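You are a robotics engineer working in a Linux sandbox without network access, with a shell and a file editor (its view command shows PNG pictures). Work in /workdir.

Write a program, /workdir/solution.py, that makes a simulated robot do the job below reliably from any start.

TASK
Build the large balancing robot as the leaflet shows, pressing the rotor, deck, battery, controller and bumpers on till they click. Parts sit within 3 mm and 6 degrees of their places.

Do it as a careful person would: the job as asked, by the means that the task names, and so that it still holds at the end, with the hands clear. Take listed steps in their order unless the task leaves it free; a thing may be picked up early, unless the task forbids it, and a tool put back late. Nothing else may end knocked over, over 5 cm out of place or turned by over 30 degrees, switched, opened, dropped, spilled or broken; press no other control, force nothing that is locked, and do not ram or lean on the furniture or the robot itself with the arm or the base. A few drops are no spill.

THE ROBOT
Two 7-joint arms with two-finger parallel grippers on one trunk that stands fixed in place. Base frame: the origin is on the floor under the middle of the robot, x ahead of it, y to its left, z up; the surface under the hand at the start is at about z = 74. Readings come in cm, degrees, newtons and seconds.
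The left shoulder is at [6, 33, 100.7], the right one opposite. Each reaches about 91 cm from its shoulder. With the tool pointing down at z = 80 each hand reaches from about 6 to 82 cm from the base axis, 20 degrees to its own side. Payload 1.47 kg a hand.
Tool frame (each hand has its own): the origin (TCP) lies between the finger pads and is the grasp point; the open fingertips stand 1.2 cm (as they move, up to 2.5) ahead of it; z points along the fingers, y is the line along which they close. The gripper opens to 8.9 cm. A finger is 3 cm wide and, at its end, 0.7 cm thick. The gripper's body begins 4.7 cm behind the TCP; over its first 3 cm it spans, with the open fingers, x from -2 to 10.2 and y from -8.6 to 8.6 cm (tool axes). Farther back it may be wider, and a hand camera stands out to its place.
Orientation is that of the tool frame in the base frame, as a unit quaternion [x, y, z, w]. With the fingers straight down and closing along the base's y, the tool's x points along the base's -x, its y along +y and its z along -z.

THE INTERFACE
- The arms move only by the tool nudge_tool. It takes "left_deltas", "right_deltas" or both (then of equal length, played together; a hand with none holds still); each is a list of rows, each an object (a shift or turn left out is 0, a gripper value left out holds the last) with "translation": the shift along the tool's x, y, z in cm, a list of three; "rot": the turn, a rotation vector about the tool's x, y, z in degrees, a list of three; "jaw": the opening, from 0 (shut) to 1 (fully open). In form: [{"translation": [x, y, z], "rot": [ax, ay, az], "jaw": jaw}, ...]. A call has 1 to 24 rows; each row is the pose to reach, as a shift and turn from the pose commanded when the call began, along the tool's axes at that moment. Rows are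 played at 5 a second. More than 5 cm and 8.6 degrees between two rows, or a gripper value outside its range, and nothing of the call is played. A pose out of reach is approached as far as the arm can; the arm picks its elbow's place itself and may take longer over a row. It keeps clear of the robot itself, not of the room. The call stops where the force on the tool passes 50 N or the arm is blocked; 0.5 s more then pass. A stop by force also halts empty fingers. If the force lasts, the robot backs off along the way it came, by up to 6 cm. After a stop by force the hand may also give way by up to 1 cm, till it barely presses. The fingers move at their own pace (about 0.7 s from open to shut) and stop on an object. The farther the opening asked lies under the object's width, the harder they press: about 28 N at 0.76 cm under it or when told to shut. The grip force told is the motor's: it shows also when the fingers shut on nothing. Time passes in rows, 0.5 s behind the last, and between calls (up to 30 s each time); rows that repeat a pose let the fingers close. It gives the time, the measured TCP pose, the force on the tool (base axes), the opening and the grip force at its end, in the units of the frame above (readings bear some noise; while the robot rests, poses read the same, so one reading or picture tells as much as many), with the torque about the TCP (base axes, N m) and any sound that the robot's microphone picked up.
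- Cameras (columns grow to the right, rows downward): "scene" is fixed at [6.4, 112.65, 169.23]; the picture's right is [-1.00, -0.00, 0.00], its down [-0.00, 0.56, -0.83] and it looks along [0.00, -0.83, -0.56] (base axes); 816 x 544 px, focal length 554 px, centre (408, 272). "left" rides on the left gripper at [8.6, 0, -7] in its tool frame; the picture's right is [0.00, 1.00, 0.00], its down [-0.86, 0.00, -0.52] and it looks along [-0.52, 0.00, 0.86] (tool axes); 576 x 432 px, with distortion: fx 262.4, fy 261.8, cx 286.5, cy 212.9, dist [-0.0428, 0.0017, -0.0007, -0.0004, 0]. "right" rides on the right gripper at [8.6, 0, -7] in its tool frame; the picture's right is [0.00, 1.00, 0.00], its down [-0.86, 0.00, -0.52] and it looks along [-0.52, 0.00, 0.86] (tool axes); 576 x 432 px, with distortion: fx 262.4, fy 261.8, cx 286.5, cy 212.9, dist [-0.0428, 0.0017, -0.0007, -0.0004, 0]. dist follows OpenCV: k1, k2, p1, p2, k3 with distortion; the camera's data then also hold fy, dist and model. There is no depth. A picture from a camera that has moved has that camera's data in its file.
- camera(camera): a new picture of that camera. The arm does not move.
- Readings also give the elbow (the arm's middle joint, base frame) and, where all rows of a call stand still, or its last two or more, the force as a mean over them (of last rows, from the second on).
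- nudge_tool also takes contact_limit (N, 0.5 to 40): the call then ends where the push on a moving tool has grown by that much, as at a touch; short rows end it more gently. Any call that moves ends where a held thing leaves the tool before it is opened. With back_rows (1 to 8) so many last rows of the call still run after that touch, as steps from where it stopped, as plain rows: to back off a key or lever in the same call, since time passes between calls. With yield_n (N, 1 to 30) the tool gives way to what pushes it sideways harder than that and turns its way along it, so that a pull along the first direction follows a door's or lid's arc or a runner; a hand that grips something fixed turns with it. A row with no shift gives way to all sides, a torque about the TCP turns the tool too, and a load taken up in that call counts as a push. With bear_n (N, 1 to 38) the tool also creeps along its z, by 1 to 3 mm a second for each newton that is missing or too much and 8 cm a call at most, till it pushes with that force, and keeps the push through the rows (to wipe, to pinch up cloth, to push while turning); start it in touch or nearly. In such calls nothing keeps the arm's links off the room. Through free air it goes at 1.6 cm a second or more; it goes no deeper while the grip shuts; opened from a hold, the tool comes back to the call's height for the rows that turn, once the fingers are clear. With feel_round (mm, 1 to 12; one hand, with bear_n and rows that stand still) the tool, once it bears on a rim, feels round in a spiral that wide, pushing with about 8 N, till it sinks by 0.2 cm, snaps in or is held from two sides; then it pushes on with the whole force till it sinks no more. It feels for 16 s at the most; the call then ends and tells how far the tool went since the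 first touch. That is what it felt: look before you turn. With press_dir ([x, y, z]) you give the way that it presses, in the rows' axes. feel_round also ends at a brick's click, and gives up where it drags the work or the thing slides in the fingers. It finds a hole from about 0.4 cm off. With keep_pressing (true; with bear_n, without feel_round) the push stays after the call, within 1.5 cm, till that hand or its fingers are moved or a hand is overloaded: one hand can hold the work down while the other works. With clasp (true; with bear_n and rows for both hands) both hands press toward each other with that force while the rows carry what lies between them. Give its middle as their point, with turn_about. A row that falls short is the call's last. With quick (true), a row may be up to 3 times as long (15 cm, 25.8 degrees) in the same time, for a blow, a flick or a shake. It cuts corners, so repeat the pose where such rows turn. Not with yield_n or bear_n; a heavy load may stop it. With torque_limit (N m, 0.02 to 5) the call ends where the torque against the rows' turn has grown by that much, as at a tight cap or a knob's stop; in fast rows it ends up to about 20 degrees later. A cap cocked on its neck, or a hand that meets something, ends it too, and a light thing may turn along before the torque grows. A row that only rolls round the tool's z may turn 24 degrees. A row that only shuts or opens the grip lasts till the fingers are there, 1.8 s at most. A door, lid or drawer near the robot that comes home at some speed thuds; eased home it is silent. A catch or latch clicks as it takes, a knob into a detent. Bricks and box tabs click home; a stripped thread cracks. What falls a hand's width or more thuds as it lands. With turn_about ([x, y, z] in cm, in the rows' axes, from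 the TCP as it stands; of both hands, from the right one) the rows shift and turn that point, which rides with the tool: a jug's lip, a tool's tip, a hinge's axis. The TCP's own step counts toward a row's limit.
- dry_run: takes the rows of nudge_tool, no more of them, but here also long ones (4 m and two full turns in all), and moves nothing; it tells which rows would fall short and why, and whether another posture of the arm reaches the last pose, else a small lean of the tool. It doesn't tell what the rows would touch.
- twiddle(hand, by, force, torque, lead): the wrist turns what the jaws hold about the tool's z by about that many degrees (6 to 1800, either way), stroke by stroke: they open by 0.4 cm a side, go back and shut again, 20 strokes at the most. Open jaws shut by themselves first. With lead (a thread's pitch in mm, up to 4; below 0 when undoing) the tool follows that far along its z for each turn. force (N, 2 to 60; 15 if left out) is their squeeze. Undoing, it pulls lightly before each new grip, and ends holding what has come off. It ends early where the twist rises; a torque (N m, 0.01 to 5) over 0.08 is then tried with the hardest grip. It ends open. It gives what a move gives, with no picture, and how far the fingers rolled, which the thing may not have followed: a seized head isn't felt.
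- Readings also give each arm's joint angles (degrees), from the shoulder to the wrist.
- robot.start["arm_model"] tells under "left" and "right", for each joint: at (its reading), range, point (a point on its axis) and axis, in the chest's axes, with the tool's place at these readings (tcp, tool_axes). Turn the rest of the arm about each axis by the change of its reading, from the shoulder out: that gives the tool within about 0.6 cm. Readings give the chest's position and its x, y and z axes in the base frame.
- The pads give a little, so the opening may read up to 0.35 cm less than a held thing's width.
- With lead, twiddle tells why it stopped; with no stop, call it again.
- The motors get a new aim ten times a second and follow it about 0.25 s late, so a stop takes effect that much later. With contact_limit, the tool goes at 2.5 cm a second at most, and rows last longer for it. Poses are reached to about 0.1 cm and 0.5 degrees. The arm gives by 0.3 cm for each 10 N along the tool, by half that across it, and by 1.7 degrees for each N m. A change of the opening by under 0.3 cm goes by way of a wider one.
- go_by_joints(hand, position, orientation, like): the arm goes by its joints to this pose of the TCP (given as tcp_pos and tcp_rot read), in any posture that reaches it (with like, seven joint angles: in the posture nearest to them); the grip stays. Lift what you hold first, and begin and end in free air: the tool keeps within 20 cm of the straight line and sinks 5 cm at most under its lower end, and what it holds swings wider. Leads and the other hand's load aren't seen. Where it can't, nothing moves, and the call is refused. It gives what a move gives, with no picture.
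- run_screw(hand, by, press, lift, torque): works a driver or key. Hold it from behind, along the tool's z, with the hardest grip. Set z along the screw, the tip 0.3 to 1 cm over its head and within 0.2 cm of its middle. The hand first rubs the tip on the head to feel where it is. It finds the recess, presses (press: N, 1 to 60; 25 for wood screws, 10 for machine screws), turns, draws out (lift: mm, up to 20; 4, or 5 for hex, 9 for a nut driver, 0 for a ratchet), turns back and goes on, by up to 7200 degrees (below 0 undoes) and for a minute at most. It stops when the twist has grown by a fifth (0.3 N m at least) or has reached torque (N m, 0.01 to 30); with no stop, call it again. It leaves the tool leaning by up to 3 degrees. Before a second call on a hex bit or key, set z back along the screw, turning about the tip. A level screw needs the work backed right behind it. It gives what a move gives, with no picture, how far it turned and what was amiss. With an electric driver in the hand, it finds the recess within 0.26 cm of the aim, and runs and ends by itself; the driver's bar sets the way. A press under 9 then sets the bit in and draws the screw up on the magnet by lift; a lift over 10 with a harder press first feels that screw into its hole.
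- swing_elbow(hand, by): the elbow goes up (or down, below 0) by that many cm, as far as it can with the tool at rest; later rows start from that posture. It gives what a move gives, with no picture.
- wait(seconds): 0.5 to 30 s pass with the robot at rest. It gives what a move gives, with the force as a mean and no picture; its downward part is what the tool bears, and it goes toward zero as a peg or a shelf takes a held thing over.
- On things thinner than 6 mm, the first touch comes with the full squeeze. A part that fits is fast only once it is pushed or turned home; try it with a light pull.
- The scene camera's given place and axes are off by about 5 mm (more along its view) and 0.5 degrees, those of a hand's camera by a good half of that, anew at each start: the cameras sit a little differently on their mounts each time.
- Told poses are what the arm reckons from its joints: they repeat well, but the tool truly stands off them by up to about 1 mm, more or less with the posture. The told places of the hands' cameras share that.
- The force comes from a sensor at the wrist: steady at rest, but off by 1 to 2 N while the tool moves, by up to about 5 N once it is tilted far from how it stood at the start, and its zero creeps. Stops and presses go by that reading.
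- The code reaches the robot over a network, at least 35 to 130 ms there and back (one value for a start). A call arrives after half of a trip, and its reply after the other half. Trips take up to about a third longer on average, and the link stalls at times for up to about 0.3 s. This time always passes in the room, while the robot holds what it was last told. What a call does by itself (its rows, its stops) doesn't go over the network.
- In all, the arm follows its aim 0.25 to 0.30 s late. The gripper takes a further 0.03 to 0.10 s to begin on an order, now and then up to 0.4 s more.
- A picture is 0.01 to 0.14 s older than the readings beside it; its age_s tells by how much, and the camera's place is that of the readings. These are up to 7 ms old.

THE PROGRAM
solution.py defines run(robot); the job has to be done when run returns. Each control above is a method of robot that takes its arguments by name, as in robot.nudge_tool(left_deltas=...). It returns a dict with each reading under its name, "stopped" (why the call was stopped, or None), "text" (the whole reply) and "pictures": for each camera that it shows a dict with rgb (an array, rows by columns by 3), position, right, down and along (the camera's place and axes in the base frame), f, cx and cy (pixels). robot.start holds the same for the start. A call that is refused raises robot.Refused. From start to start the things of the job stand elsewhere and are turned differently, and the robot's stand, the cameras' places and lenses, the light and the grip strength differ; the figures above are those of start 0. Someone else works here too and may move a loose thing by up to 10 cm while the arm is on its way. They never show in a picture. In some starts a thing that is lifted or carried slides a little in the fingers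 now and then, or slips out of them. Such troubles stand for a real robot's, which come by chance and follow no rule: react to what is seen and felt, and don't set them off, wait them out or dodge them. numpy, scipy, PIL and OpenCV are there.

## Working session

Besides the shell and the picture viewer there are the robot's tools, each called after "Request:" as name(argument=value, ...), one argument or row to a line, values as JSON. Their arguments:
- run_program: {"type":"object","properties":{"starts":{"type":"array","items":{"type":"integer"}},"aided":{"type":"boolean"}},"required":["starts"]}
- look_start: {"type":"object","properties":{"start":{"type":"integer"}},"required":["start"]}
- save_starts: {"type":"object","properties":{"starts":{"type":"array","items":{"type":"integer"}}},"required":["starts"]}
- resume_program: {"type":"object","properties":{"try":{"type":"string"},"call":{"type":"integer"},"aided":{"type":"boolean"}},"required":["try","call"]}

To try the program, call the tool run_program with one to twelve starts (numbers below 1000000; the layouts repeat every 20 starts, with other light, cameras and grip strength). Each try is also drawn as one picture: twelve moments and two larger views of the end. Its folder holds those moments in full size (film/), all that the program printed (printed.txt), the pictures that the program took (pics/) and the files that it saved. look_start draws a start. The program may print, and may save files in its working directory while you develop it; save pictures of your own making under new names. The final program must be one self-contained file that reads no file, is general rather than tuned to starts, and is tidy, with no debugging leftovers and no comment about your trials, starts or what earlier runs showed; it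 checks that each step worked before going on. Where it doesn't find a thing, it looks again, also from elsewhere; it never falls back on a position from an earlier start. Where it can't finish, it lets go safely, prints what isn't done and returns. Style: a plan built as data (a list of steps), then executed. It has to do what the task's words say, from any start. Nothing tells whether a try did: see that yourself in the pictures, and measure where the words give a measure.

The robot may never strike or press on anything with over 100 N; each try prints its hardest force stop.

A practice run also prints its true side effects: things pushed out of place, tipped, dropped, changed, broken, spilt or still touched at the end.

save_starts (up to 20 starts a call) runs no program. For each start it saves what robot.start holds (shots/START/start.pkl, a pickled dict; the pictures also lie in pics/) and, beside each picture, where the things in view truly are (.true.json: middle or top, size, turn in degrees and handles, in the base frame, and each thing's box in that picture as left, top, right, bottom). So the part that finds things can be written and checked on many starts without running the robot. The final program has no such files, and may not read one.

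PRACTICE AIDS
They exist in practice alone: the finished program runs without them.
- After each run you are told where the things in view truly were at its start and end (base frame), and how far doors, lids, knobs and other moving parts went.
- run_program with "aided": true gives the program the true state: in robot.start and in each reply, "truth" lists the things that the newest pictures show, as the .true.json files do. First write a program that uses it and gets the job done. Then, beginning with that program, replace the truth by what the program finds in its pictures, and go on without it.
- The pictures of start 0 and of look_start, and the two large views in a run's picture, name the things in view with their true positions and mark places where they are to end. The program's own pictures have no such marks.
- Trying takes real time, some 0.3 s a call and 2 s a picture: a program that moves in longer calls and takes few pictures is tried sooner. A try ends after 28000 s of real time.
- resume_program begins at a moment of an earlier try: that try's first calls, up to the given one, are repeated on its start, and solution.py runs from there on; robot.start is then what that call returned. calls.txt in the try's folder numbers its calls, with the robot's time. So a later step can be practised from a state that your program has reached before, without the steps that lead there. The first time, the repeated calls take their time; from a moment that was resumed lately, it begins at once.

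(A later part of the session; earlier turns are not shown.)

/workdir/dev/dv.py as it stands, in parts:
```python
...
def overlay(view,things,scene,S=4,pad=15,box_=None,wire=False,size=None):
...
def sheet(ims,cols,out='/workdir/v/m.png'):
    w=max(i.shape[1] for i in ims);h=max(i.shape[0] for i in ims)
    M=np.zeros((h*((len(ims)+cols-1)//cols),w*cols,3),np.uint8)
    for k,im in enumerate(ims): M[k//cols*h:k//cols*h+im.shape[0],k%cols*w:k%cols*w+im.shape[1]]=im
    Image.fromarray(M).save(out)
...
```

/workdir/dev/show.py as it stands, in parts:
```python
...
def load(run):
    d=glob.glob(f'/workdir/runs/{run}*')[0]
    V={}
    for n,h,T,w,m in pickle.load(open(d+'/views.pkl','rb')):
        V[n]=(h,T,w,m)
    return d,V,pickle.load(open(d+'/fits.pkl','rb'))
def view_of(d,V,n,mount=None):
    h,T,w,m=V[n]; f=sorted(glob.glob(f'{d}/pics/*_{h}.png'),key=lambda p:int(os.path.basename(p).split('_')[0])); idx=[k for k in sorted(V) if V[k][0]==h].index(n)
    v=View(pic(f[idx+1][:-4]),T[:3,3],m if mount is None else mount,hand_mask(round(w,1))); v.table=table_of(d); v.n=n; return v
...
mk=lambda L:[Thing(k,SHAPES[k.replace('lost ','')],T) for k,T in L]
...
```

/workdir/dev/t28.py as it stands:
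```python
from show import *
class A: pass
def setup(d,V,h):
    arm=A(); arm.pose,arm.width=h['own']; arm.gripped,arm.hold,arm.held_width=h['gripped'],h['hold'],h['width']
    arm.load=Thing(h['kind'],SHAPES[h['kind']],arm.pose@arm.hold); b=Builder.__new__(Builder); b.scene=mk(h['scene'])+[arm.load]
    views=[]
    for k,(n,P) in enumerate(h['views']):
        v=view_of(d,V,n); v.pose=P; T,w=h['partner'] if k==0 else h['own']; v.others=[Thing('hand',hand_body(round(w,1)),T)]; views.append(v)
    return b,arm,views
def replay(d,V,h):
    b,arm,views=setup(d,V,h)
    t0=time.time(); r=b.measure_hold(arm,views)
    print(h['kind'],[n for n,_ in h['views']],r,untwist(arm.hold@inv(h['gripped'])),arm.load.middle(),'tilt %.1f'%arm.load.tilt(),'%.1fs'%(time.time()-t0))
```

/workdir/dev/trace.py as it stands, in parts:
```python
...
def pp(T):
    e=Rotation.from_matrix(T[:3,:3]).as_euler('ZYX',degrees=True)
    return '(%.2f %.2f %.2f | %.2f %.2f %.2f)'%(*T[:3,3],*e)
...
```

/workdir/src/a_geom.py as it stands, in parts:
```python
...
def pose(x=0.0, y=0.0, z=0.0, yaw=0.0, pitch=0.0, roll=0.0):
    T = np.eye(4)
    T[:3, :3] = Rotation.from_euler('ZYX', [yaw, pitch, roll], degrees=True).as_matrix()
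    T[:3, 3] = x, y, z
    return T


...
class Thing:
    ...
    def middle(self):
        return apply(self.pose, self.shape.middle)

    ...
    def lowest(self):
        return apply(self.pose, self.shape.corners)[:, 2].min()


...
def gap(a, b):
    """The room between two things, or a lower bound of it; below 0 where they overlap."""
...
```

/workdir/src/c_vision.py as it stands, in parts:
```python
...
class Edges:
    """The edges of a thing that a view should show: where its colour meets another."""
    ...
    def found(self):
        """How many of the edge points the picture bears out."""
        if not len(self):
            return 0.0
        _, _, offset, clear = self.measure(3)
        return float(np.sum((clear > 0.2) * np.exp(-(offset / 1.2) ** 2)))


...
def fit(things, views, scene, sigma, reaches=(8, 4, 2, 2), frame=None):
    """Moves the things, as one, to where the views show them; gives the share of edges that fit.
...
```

Request:
run_program(
  starts=[202,204,205,206,207,209],
)

```text
start 202: the program ran to its end; ended at 873 s after 444 calls; force stops 0; side effects: none; picture: runs/031_start202/film.png
truly, at the start (base frame, cm): cube floor plate middle [34.5, 5.2, 81.5], turned 132.0 degrees; slotted post middle [36.9, 22.2, 81.4], turned -93.0 degrees; slotted post middle [41.4, 21.9, 81.4], turned -93.0 degrees; slotted post middle [46.0, 21.7, 81.4], turned -93.0 degrees; slotted post middle [50.6, 21.4, 81.4], turned -93.0 degrees; plain face middle [39.2, 33.8, 81.2], turned -79.0 degrees; plain face middle [44.7, 34.8, 81.2], turned -79.0 degrees; blue drive face middle [49.5, 35.7, 81.2], turned -79.0 degrees; blue drive face middle [55.0, 36.8, 81.2], turned -79.0 degrees; cube top plate middle [48.3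, -18.7, 74.9], turned -85.0 degrees; brass rotor middle [29.7, -11.4, 74.7], turned 2.0 degrees; orange deck middle [53.1, 9.1, 74.8], turned 110.0 degrees; black battery middle [68.1, -34.4, 77.2], turned 154.0 degrees; green controller middle [37.4, -30.7, 75.0], turned -80.0 degrees; round bumper middle [49.4, -33.2, 74.7], turned -6.0 degrees; round bumper middle [42.8, -38.9, 74.7], turned -53.0 degrees
truly, at the end (base frame, cm): cube floor plate middle [34.6, 5.2, 81.5], turned 131.0 degrees; slotted post middle [25.4, 5.8, 81.6], turned -46.0 degrees; slotted post middle [34.0, -4.0, 81.6], turned -140.0 degrees; slotted post middle [35.1, 14.3, 81.6], turned -138.0 degrees; slotted post middle [43.8, 4.6, 81.6], turned -138.0 degrees; plain face middle [39.5, 9.4, 81.6], turned -49.0 degrees; plain face middle [38.9, 0.3, 81.6], turned 41.0 degrees; blue drive face middle [30.3, 1.3, 81.6], turned 131.0 degrees; blue drive face middle [30.7, 9.6, 81.6], turned 41.0 degrees; cube top plate middle [34.6, 5.2, 88.6], turned -48.0 degrees; brass rotor middle [34.6, 5.1, 77.4], turned -59.0 degrees; orange deck middle [34.5, 5.1, 79.6], turned 131.0 degrees; black battery middle [33.1, 3.9, 82.5], turned -49.0 degrees; green controller middle [36.0, 6.4, 80.4], turned 131.0 degrees; round bumper middle [25.4, 5.8, 88.9], turned 63.0 degrees; round bumper middle [35.1, 14.4, 88.9], turned 1.0 degrees
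The balancing robot is built.

start 204: the program ran to its end; ended at 608 s after 275 calls; force stops 0; side effects: none; picture: runs/031_start204/film.png
truly, at the start (base frame, cm): cube floor plate middle [51.6, 11.1, 81.5], turned -6.0 degrees; slotted post middle [41.3, 28.3, 81.4], turned -101.0 degrees; slotted post middle [45.8, 27.4, 81.4], turned -101.0 degrees; slotted post middle [50.4, 26.5, 81.4], turned -101.0 degrees; slotted post middle [54.9, 25.6, 81.4], turned -101.0 degrees; plain face middle [44.6, 47.0, 81.2], turned -115.0 degrees; plain face middle [49.7, 44.6, 81.2], turned -115.0 degrees; blue drive face middle [54.1, 42.6, 81.2], turned -115.0 degrees; blue drive face middle [59.2, 40.2, 81.2], turned -115.0 degrees; cube top plate middle [50.2, -13.9, 74.9], turned 85.0 degrees; brass rotor middle [57.7, -34.8, 74.7], turned 17.0 degrees; orange deck middle [35.1, -2.5, 74.8], turned 134.0 degrees; black battery middle [65.0, -14.8, 77.2], turned -59.0 degrees; green controller middle [44.5, -28.0, 75.0], turned -91.0 degrees; round bumper middle [77.9, -18.6, 74.7], turned -130.0 degrees; round bumper middle [68.4, -22.2, 74.7], turned -94.0 degrees
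truly, at the end (base frame, cm): cube floor plate middle [51.6, 11.0, 81.5], turned -6.0 degrees; slotted post middle [44.4, 5.3, 81.6], turned 173.0 degrees; slotted post middle [35.5, 7.6, 74.8], turned -123.0 degrees; slotted post middle [45.8, 18.2, 81.6], turned -97.0 degrees; slotted post middle [58.7, 16.8, 81.6], turned -96.0 degrees; plain face middle [44.6, 47.0, 81.2], turned -115.0 degrees; plain face middle [49.7, 44.6, 81.2], turned -115.0 degrees; cube top plate middle [50.2, -13.9, 74.9], turned 85.0 degrees; brass rotor middle [51.5, 11.1, 77.4], turned 107.0 degrees; orange deck middle [51.6, 11.1, 79.6], turned -6.0 degrees; black battery middle [51.8, 13.0, 82.5], turned -6.0 degrees; green controller middle [51.3, 9.1, 80.4], turned -6.0 degrees; round bumper middle [77.9, -18.6, 74.7], turned -130.0 degrees; round bumper middle [68.4, -22.2, 74.7], turned -94.0 degrees; round bumper middle [36.1, 12.5, 74.7], turned 14.0 degrees; round bumper middle [43.5, -41.9, 74.7], turned -72.0 degrees
Setback: the battery left the fingers.
solution.py:1990: UserWarning: Gimbal lock detected. Setting third angle to zero since it is not possible to uniquely determine all angles.
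  self.carry_out(self.choose(steps, parts))
Setback: the post left the fingers.
Stopped: no hand can bring a post to its seat. Not fitted: post, drive face, drive face, plain face, plain face, top, bumper, bumper, bumper, bumper.

start 205: the program ran to its end; ended at 933 s after 447 calls; force stops 0; side effects: none; picture: runs/031_start205/film.png
truly, at the start (base frame, cm): cube floor plate middle [46.5, 6.4, 81.5], turned -78.0 degrees; slotted post middle [32.1, 22.3, 81.4], turned -94.0 degrees; slotted post middle [36.7, 22.0, 81.4], turned -94.0 degrees; slotted post middle [41.3, 21.7, 81.4], turned -94.0 degrees; slotted post middle [45.9, 21.4, 81.4], turned -94.0 degrees; plain face middle [40.3, 33.6, 81.2], turned -68.0 degrees; plain face middle [45.5, 35.7, 81.2], turned -68.0 degrees; blue drive face middle [50.0, 37.5, 81.2], turned -68.0 degrees; blue drive face middle [55.2, 39.5, 81.2], turned -68.0 degrees; cube top plate middle [46.4, -20.6, 74.9], turned 169.0 degrees; brass rotor middle [32.1, -8.4, 74.7], turned -83.0 degrees; orange deck middle [33.5, -43.0, 74.8], turned 110.0 degrees; black battery middle [32.2, 9.5, 77.2], turned 54.0 degrees; green controller middle [58.9, -25.3, 75.0], turned -21.0 degrees; round bumper middle [27.4, -25.0, 74.7], turned -128.0 degrees; round bumper middle [67.0, -39.0, 74.7], turned 175.0 degrees
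truly, at the end (base frame, cm): cube floor plate middle [46.6, 6.4, 81.5], turned -78.0 degrees; slotted post middle [54.4, 1.4, 81.6], turned -168.0 degrees; slotted post middle [51.7, 14.1, 81.6], turned -168.0 degrees; slotted post middle [38.9, 11.4, 81.6], turned -168.0 degrees; slotted post middle [41.7, -1.3, 81.6], turned -170.0 degrees; plain face middle [40.3, 5.1, 81.6], turned -78.0 degrees; plain face middle [45.4, 12.7, 81.6], turned 12.0 degrees; blue drive face middle [52.3, 7.6, 81.6], turned -78.0 degrees; blue drive face middle [47.9, 0.7, 81.6], turned -168.0 degrees; cube top plate middle [46.6, 6.4, 88.6], turned -168.0 degrees; brass rotor middle [46.6, 6.4, 77.4], turned -144.0 degrees; orange deck middle [46.7, 6.4, 79.6], turned -78.0 degrees; black battery middle [48.6, 6.8, 82.5], turned 102.0 degrees; green controller middle [44.7, 6.0, 80.4], turned -78.0 degrees; round bumper middle [38.9, 11.4, 88.9], turned -129.0 degrees; round bumper middle [41.6, -1.3, 88.9], turned 119.0 degrees
Setback: the top is not where it was.
The balancing robot is built.

start 206: the program ran to its end; ended at 898 s after 444 calls; force stops 0; side effects: none; picture: runs/031_start206/film.png
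truly, at the start (base frame, cm): cube floor plate middle [46.5, 13.9, 81.5], turned 93.0 degrees; slotted post middle [28.1, 26.7, 81.4], turned -82.0 degrees; slotted post middle [32.7, 27.3, 81.4], turned -82.0 degrees; slotted post middle [37.3, 28.0, 81.4], turned -82.0 degrees; slotted post middle [41.8, 28.6, 81.4], turned -82.0 degrees; plain face middle [30.8, 41.8, 81.2], turned -97.0 degrees; plain face middle [36.3, 41.1, 81.2], turned -97.0 degrees; blue drive face middle [41.1, 40.5, 81.2], turned -97.0 degrees; blue drive face middle [46.7, 39.9, 81.2], turned -97.0 degrees; cube top plate middle [47.0, -16.0, 74.9], turned 71.0 degrees; brass rotor middle [30.0, -11.5, 74.7], turned 143.0 degrees; orange deck middle [39.4, -35.5, 74.8], turned -75.0 degrees; black battery middle [34.3, 14.2, 77.2], turned 8.0 degrees; green controller middle [62.1, -20.7, 75.0], turned -89.0 degrees; round bumper middle [60.5, -26.7, 74.7], turned 4.0 degrees; round bumper middle [32.3, 5.7, 74.7], turned 29.0 degrees
truly, at the end (base frame, cm): cube floor plate middle [46.5, 13.9, 81.5], turned 93.0 degrees; slotted post middle [52.7, 20.8, 81.6], turned -87.0 degrees; slotted post middle [39.7, 20.2, 81.6], turned -178.0 degrees; slotted post middle [53.3, 7.7, 81.6], turned -178.0 degrees; slotted post middle [40.3, 7.2, 81.6], turned -177.0 degrees; plain face middle [53.0, 14.3, 81.6], turned 93.0 degrees; plain face middle [46.8, 7.5, 81.6], turned -178.0 degrees; blue drive face middle [40.7, 13.6, 81.6], turned 93.0 degrees; blue drive face middle [46.3, 19.8, 81.6], turned 3.0 degrees; cube top plate middle [46.5, 14.0, 88.6], turned 93.0 degrees; brass rotor middle [46.5, 13.9, 77.4], turned -156.0 degrees; orange deck middle [46.4, 13.9, 79.6], turned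 93.0 degrees; black battery middle [44.5, 13.9, 82.5], turned -88.0 degrees; green controller middle [48.4, 14.0, 80.4], turned 93.0 degrees; round bumper middle [53.3, 7.8, 88.9], turned 24.0 degrees; round bumper middle [52.7, 20.7, 88.9], turned 37.0 degrees
The balancing robot is built.

start 207: the program ran to its end; ended at 1373 s after 638 calls; force stops 0; side effects: none; picture: runs/031_start207/film.png
truly, at the start (base frame, cm): cube floor plate middle [48.6, 11.7, 81.5], turned -35.0 degrees; slotted post middle [28.5, 30.8, 81.4], turned -98.0 degrees; slotted post middle [33.1, 30.1, 81.4], turned -98.0 degrees; slotted post middle [37.6, 29.4, 81.4], turned -98.0 degrees; slotted post middle [42.2, 28.8, 81.4], turned -98.0 degrees; plain face middle [37.5, 41.7, 81.2], turned -90.0 degrees; plain face middle [43.1, 41.7, 81.2], turned -90.0 degrees; blue drive face middle [48.0, 41.7, 81.2], turned -90.0 degrees; blue drive face middle [53.6, 41.7, 81.2], turned -90.0 degrees; cube top plate middle [48.7, -13.0, 74.9], turned -77.0 degrees; brass rotor middle [31.0, -10.3, 74.7], turned -147.0 degrees; orange deck middle [31.4, 3.7, 74.8], turned -166.0 degrees; black battery middle [46.5, -29.0, 77.2], turned 126.0 degrees; green controller middle [29.8, -29.6, 75.0], turned -84.0 degrees; round bumper middle [40.3, -25.7, 74.7], turned 7.0 degrees; round bumper middle [67.7, -34.1, 74.7], turned -166.0 degrees
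truly, at the end (base frame, cm): cube floor plate middle [48.4, 12.1, 81.5], turned -36.0 degrees; slotted post middle [47.1, 21.2, 81.6], turned -126.0 degrees; slotted post middle [57.5, 13.5, 81.6], turned -126.0 degrees; slotted post middle [39.3, 10.8, 81.6], turned -126.0 degrees; slotted post middle [49.8, 3.1, 81.6], turned -126.0 degrees; plain face middle [44.6, 6.9, 81.6], turned 143.0 degrees; plain face middle [43.2, 16.0, 81.6], turned -127.0 degrees; blue drive face middle [51.9, 16.8, 81.6], turned -36.0 degrees; blue drive face middle [53.1, 8.7, 81.6], turned -127.0 degrees; cube top plate middle [48.4, 12.1, 88.6], turned -36.0 degrees; brass rotor middle [48.4, 12.1, 77.4], turned -164.0 degrees; orange deck middle [48.5, 12.2, 79.6], turned -36.0 degrees; black battery middle [49.6, 13.7, 82.5], turned 143.0 degrees; round bumper middle [49.8, 3.0, 88.9], turned 25.0 degrees; round bumper middle [47.1, 21.2, 88.9], turned 61.0 degrees; round bumper middle [39.3, 10.7, 88.9], turned 77.0 degrees
Setback: the drive face left the fingers.
Setback: the bumper does not go into its seat.
Setback: the bumper may not stand upright.
The balancing robot is built.

start 209: the program ran to its end; ended at 873 s after 443 calls; force stops 0; side effects: none; picture: runs/031_start209/film.png
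truly, at the start (base frame, cm): cube floor plate middle [42.3, 1.0, 81.5], turned 128.0 degrees; slotted post middle [34.5, 17.6, 81.4], turned -93.0 degrees; slotted post middle [39.1, 17.4, 81.4], turned -93.0 degrees; slotted post middle [43.7, 17.2, 81.4], turned -93.0 degrees; slotted post middle [48.3, 16.9, 81.4], turned -93.0 degrees; plain face middle [39.2, 36.8, 81.2], turned -119.0 degrees; plain face middle [44.1, 34.0, 81.2], turned -119.0 degrees; blue drive face middle [48.3, 31.7, 81.2], turned -119.0 degrees; blue drive face middle [53.2, 29.0, 81.2], turned -119.0 degrees; cube top plate middle [48.0, -21.5, 74.9], turned -87.0 degrees; brass rotor middle [32.8, -19.4, 74.7], turned 138.0 degrees; orange deck middle [59.5, -51.8, 74.8], turned 153.0 degrees; black battery middle [46.4, -36.5, 77.2], turned -41.0 degrees; green controller middle [32.0, -35.4, 75.0], turned 97.0 degrees; round bumper middle [26.7, -47.3, 74.7], turned -104.0 degrees; round bumper middle [44.6, -42.6, 74.7], turned -19.0 degrees
truly, at the end (base frame, cm): cube floor plate middle [42.3, 1.0, 81.5], turned 128.0 degrees; slotted post middle [33.2, 2.1, 81.6], turned -141.0 degrees; slotted post middle [51.4, 0.0, 81.6], turned -140.0 degrees; slotted post middle [43.3, 10.1, 81.6], turned -52.0 degrees; slotted post middle [41.3, -8.1, 81.6], turned -141.0 degrees; plain face middle [47.3, 5.1, 81.6], turned 129.0 degrees; plain face middle [46.4, -4.1, 81.6], turned -142.0 degrees; blue drive face middle [37.7, -2.5, 81.6], turned 128.0 degrees; blue drive face middle [38.7, 5.6, 81.6], turned 38.0 degrees; cube top plate middle [42.3, 1.0, 88.6], turned -52.0 degrees; brass rotor middle [42.3, 1.0, 77.4], turned 164.0 degrees; orange deck middle [42.3, 1.0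, 79.6], turned 129.0 degrees; black battery middle [40.8, -0.2, 82.5], turned 128.0 degrees; green controller middle [43.8, 2.2, 80.4], turned 129.0 degrees; round bumper middle [41.3, -8.1, 88.9], turned 27.0 degrees; round bumper middle [33.2, 2.1, 88.9], turned -56.0 degrees
The balancing robot is built.
```

```bash
cd /workdir; grep -h '^END' runs/031*/trace.txt; grep -n -e '^== MOVE post' -e '^!!' -e LOCATE runs/031_start204/trace.txt | cut -c1-190; ls runs/031_start204/*.pkl | tail -5; grep -n -e '^== MOVE' -e '^!!' runs/031_start207/trace.txt | tail -14| cut -c1-190; cat dev/t21.py
```

```text
END real 1853 floor (34.54 5.14 74.00 | 131.44 0.00 0.00)
END real 1359 floor (51.50 10.97 74.00 | -6.48 0.00 0.00)
END real 2014 floor (46.71 6.38 74.00 | -78.16 0.00 0.00)
END real 1878 floor (46.53 14.01 74.00 | 92.26 0.00 0.00)
END real 3785 floor (48.38 12.23 74.00 | -36.85 0.00 0.00)
END real 2006 floor (42.29 0.96 74.00 | 128.26 0.00 0.00)
145:!!  Setback the battery left the fingers
168:  LOCATE battery share 0.78 (59.78 10.44 74.95 | 97.41 -0.12 89.56) middle [62.9  10.85 74.98] views [111, 113, 115, 117]
177:  LOCATE battery share 0.63 (59.84 10.47 74.82 | 96.87 -0.06 87.50) middle [62.97 10.85 74.96] views [119, 121, 123, 125]
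247:== MOVE post left from (54.89 25.47 75.39 | -101.66 0.04 0.03) grip (0.00 0.00 10.30 | 90.00 0.00 180.00) w 1.6 seat (6.50 6.50 1.58 | -90.00 0.00 0.00) real 1028
280:== MOVE post left from (50.34 26.38 75.39 | -101.33 0.04 0.03) grip (0.00 0.00 10.30 | 90.00 0.00 180.00) w 1.6 seat (-6.50 6.50 1.58 | -90.00 0.00 0.00) real 1106
310:== MOVE post left from (45.77 27.34 75.39 | -101.39 0.04 0.03) grip (0.00 0.00 10.30 | 90.00 0.00 180.00) w 1.6 seat (-6.50 -6.50 1.58 | -90.00 0.00 0.00) real 1180
324:!!  Setback the post left the fingers
342:  LOCATE post share 0.74 (40.64 4.47 73.76 | 55.64 -57.07 -89.92) middle [35.64  7.88 73.76] views [238, 240, 242, 244]
351:  LOCATE post share 0.70 (40.79 4.40 73.87 | 62.48 -65.63 -97.25) middle [35.79  7.79 73.56] views [246, 248, 250, 252]
352:== MOVE post left from (41.32 28.21 75.39 | -101.24 0.04 0.03) grip (-0.00 0.00 10.30 | 180.00 0.00 180.00) w 1.6 seat (-6.50 -6.50 1.58 | 180.00 0.00 0.00) real 1276
runs/031_start204/scene_0223.pkl
runs/031_start204/scene_0234.pkl
runs/031_start204/scene_0274.pkl
runs/031_start204/truth.pkl
runs/031_start204/views.pkl
333:== MOVE drive face left from (54.35 41.96 75.19 | -90.22 0.09 1.58) grip (-0.00 0.00 12.54 | 180.00 0.00 180.00) w 0.3 seat (6.50 0.00 1.58 | -90.00 0.00 0.00) real 1232
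370:== MOVE drive face left from (48.63 41.80 75.11 | -90.05 0.00 0.10) grip (0.00 -0.00 12.54 | -0.00 0.00 180.00) w 0.3 seat (0.00 6.50 1.58 | 0.00 0.00 0.00) real 1331
409:== MOVE plain face left from (37.53 41.85 75.08 | -90.28 -0.00 0.10) grip (-0.00 0.00 10.94 | 180.00 0.00 180.00) w 0.3 seat (0.00 -6.50 1.58 | 180.00 0.00 0.00) real 1404
484:== MOVE plain face left from (43.10 41.64 75.08 | -90.60 0.00 0.10) grip (-0.00 0.00 10.94 | 180.00 0.00 180.00) w 0.3 seat (-6.50 0.00 1.58 | -90.00 0.00 0.00) real 1578
532:== MOVE top right from (48.37 -12.88 73.94 | -77.22 -0.01 0.00) grip (0.00 0.00 2.91 | 90.00 0.00 180.00) w 2.5 seat (0.00 0.00 13.68 | 0.00 0.00 0.00) real 1701
562:== MOVE bumper right from (40.30 -25.65 74.00 | -114.88 -0.00 -0.00) grip (-0.00 0.00 2.65 | 120.00 0.00 180.00) w 2.19 seat (6.50 -6.50 13.98 | -60.00 0.00 0.00) real 1777
586:== MOVE bumper right from (62.46 -23.18 74.00 | -105.18 0.00 0.00) grip (0.00 0.00 2.65 | 90.00 0.00 180.00) w 2.19 seat (-6.50 -6.50 13.98 | 0.00 0.00 0.00) real 1847
610:== MOVE bumper right from (67.58 -34.17 74.00 | -98.67 0.00 -0.00) grip (0.00 0.00 2.65 | 90.00 0.00 180.00) w 2.19 seat (-6.50 6.50 13.98 | 0.00 0.00 0.00) real 1915
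744:!!  Setback the bumper does not go into its seat
760:== MOVE bumper right from (31.97 -52.03 103.56 | -126.22 -0.03 0.09) grip (0.00 -0.01 2.41 | 90.00 0.20 180.00) w 2.13 spot (37.80 0.50 74.07 | 30.00 0.00 0.00) real 3492
769:!!  Setback the bumper may not stand upright
797:== MOVE bumper left from (38.22 0.07 74.00 | -47.66 0.00 0.00) grip (0.00 -0.00 2.65 | -60.00 0.00 180.00) w 2.19 seat (-6.50 6.50 13.98 | 90.00 0.00 0.00) real 3582
821:== MOVE bumper right from (63.22 -9.20 74.00 | -97.25 0.00 0.00) grip (0.00 0.00 2.50 | 90.00 0.00 180.00) w 2.19 spot (38.85 -0.55 74.00 | 30.00 0.00 0.00) real 3658
841:== MOVE bumper left from (38.89 -0.49 74.00 | 29.90 0.00 0.00) grip (-0.00 -0.00 2.65 | -150.00 0.00 -180.00) w 2.19 seat (6.50 6.50 13.98 | 180.00 0.00 0.00) real 3708
# planner on a saved scene: t21.py file kind x y
from t7 import *
def scene_bench(f,s=0):
    b=bench(s); d=pickle.load(open(f,'rb')); b.scene=[Thing(k,SHAPES[k.replace('lost ','')],T) for k,T,_ in d['scene']]; b.table=footprint(d['table'])
    for t,(_,_,i) in zip(b.scene,d['scene']): t.base=None if i is None else b.scene[i]
    b.floor=b.scene[0]; return b
if __name__=='__main__':
    b=scene_bench(sys.argv[1]); kind=sys.argv[2]; xy=np.array(sys.argv[3:5],float)
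    t=min((t for t in b.scene if t.kind==kind),key=lambda t:np.linalg.norm(t.middle()[:2]-xy))
    print(pp(t.pose),[(o.kind,round(gap(o,t),2)) for o in b.without(t) if gap(o,t)<4])
    G=grips(b.arms,t,(0,-12,12,-24,24)); P=pinches(b.arms,t); print(len(G),len(P),len(b.pickups(G)),len(b.pickups(P)))
    rows=[]
    for g in G+P:
        h=g.hand(t.pose); o=min(b.without(t),key=lambda o:gap(h,o)); rows.append((gap(h,o),o.kind,g.arm.name,g.arm.reaches(t.pose@g.tool),pp(g.tool),lean_of(t.pose@g.tool),h.lowest()-74))
    for r in sorted(rows,key=lambda r:-r[0])[:int(sys.argv[5])]: print('%.2f %s %s %s %s lean %.0f low %.2f'%r)
```

View /workdir/runs/031_start204/film.png

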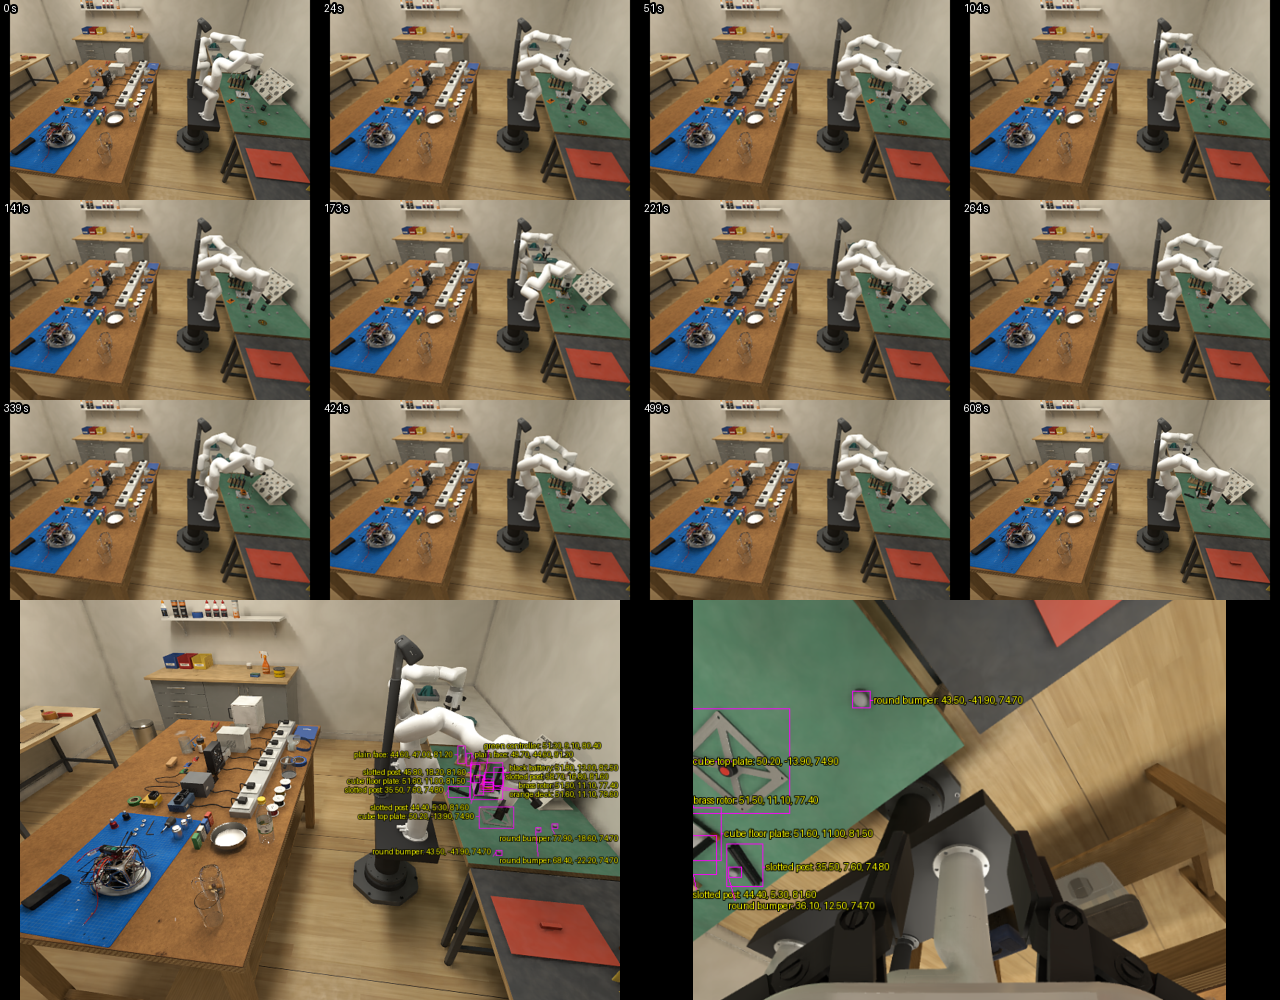

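```bash
cd /workdir/dev; sed -n 318,352p ../runs/031_start204/trace.txt | grep -v 'look$' | cut -c1-170; python - <<'E'
from t28 import *
d,V,F=load('031_start204'); ims=[]
for ns in [238,240,242,244],[246,248,250,252]:
    f=[f for f in F if f[0]==ns and f[1][0][0]=='post'][-1]
    views=[view_of(d,V,n) for n in f[0]]; th=mk(f[1])[0]; others=mk(f[2])
    for T in th.pose, pose(35.5,7.6,74.8,-123,0,90)@pose(z=-6.05):
        t=replace(th,pose=T); s=fit([t],views,others+[t],(0.7,0.7,0.7,8,8,8),(3,2,2),pose(*t.middle()))
        print(pp(t.pose),t.middle(),s,[(round(Edges(v,t,others).found()),len(Edges(v,t,others))) for v in views],t.lowest(),min(gap(t,o) for o in others))
        if ns[0]==246: ims+=[overlay(v,[t],others+[t],size=400) for v in views]
sheet(ims,4)
E
```

```text
  #229 l t=506 n=7 [0.  0.  5.2] {'lim': 5} -> [45.77, 27.32, 86.25] F [-0.1, 0.1, 0.1] w 2.44
  #230 l t=508 n=6 [0.  0.  0.6] {'lim': 4} -> [45.82, 27.31, 85.7] F [-0.1, -0.1, 0.3] w 2.44
  #231 l t=509 n=3 [0. 0. 0.] jaw 0.0 -> [45.82, 27.31, 85.71] F [0.1, -0.3, 0.3] w 1.6
  #232 l t=511 n=7 [ 0.   -0.   -3.02] {'lim': 15} -> [45.77, 27.31, 88.7] F [-0.2, -0.1, -0.6] w 1.6
  #233 l t=513 n=5 [ -0.03  -0.01 -15.11] -> [45.76, 27.34, 103.83] F [-0.3, -0.1, -0.5] w 1.6
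  #234 l t=515 joints -> [44.36, 5.2, 103.82] [ 32  -1   4 106   0  75  29] Fz 0.2 w 0.0
!!  Setback the post left the fingers
  #235 l t=516 n=3 [ 0.01  0.03 -5.29] -> [44.44, 5.2, 103.99] F [0.6, -0.4, 0.5] w 0.0 heard: thud stopped in row 2 (left hand): the held thing left the tool; the comman
  #236 l t=518 joints -> [44.39, 5.22, 109.14] [ 30  -1   6  98   0  83 135] Fz 0.1 w 0.0
  #237 l t=520 n=3 [0. 0. 0.] jaw 8.9 -> [44.38, 5.22, 109.15] F [0.0, 0.1, 0.1] w 8.88
  #239 l t=523 joints -> [44.37, 5.21, 109.15] [29 -1  6 98  0 83 45] Fz 0.0 w 8.88
  #241 l t=526 joints -> [44.34, 5.21, 109.16] [ 29  -1   7  97   0  84 -45] Fz 0.2 w 8.88
  #243 l t=528 joints -> [44.34, 5.2, 109.17] [  29   -1    7   97    0   84 -135] Fz 0.1 w 8.88
  found floor share 0.88 (51.56 10.95 74.00 | -6.34 0.00 0.00) scores [1]
  found top share 0.98 (50.13 -13.98 74.06 | -95.17 0.01 0.03) scores [1]
  found face rack share 0.72 (52.28 43.42 73.94 | -114.94 -0.00 0.07) scores [1]
  found post rack share 0.92 (48.09 26.87 73.99 | -101.24 0.04 0.03) scores [1]
  found leaflet share 0.96 (72.90 15.77 74.01 | -82.77 0.01 0.01) scores [1]
  found bumper share 0.73 (36.15 12.41 74.00 | -133.83 0.00 -0.00) scores [1]
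  found bumper share 0.65 (68.29 -22.33 74.00 | -99.73 -0.00 0.00) scores [1]
  LOCATE post share 0.74 (40.64 4.47 73.76 | 55.64 -57.07 -89.92) middle [35.64  7.88 73.76] views [238, 240, 242, 244]
  #245 l t=540 joints -> [35.6, 7.92, 109.1] [  39  -17    1  114    0   83 -135] Fz 0.0 w 8.88
  #247 l t=543 joints -> [35.63, 7.87, 109.08] [ 39 -17   1 114   0  83 -45] Fz -0.2 w 8.88
  #249 l t=546 joints -> [35.68, 7.88, 109.08] [ 38 -17   2 114   1  83  45] Fz -0.1 w 8.88
  #251 l t=548 joints -> [35.62, 7.87, 109.15] [ 38 -17   2 114   0  83 134] Fz 0.3 w 8.88
  LOCATE post share 0.70 (40.79 4.40 73.87 | 62.48 -65.63 -97.25) middle [35.79  7.79 73.56] views [246, 248, 250, 252]
== MOVE post left from (41.32 28.21 75.39 | -101.24 0.04 0.03) grip (-0.00 0.00 10.30 | 180.00 0.00 180.00) w 1.6 seat (-6.50 -6.50 1.58 | 180.00 0.00 0.00) real 1276
(40.63 4.47 73.76 | 55.57 -57.12 -89.83) [35.635  7.883 73.766] 0.7425528838640966 [(86, 106), (73, 95), (78, 106), (68, 104)] 72.6702586377664 1.468562622677943
(40.62 4.33 74.25 | -124.22 -16.29 90.34) [35.616  7.726 74.219] 0.6912916160137512 [(56, 95), (63, 93), (59, 103), (56, 102)] 73.21098493815344 1.5348038226032945
(40.80 4.40 73.88 | 62.73 -65.68 -97.51) [35.794  7.784 73.552] 0.7029421068252918 [(67, 106), (66, 113), (79, 108), (91, 106)] 72.19074634725408 1.439280353903631
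(40.51 4.10 74.68 | -124.43 0.97 89.93) [35.522  7.52  74.688] 0.6015821603286132 [(67, 103), (59, 95), (61, 130), (74, 106)] 73.88267735814416 1.78507014824936
```

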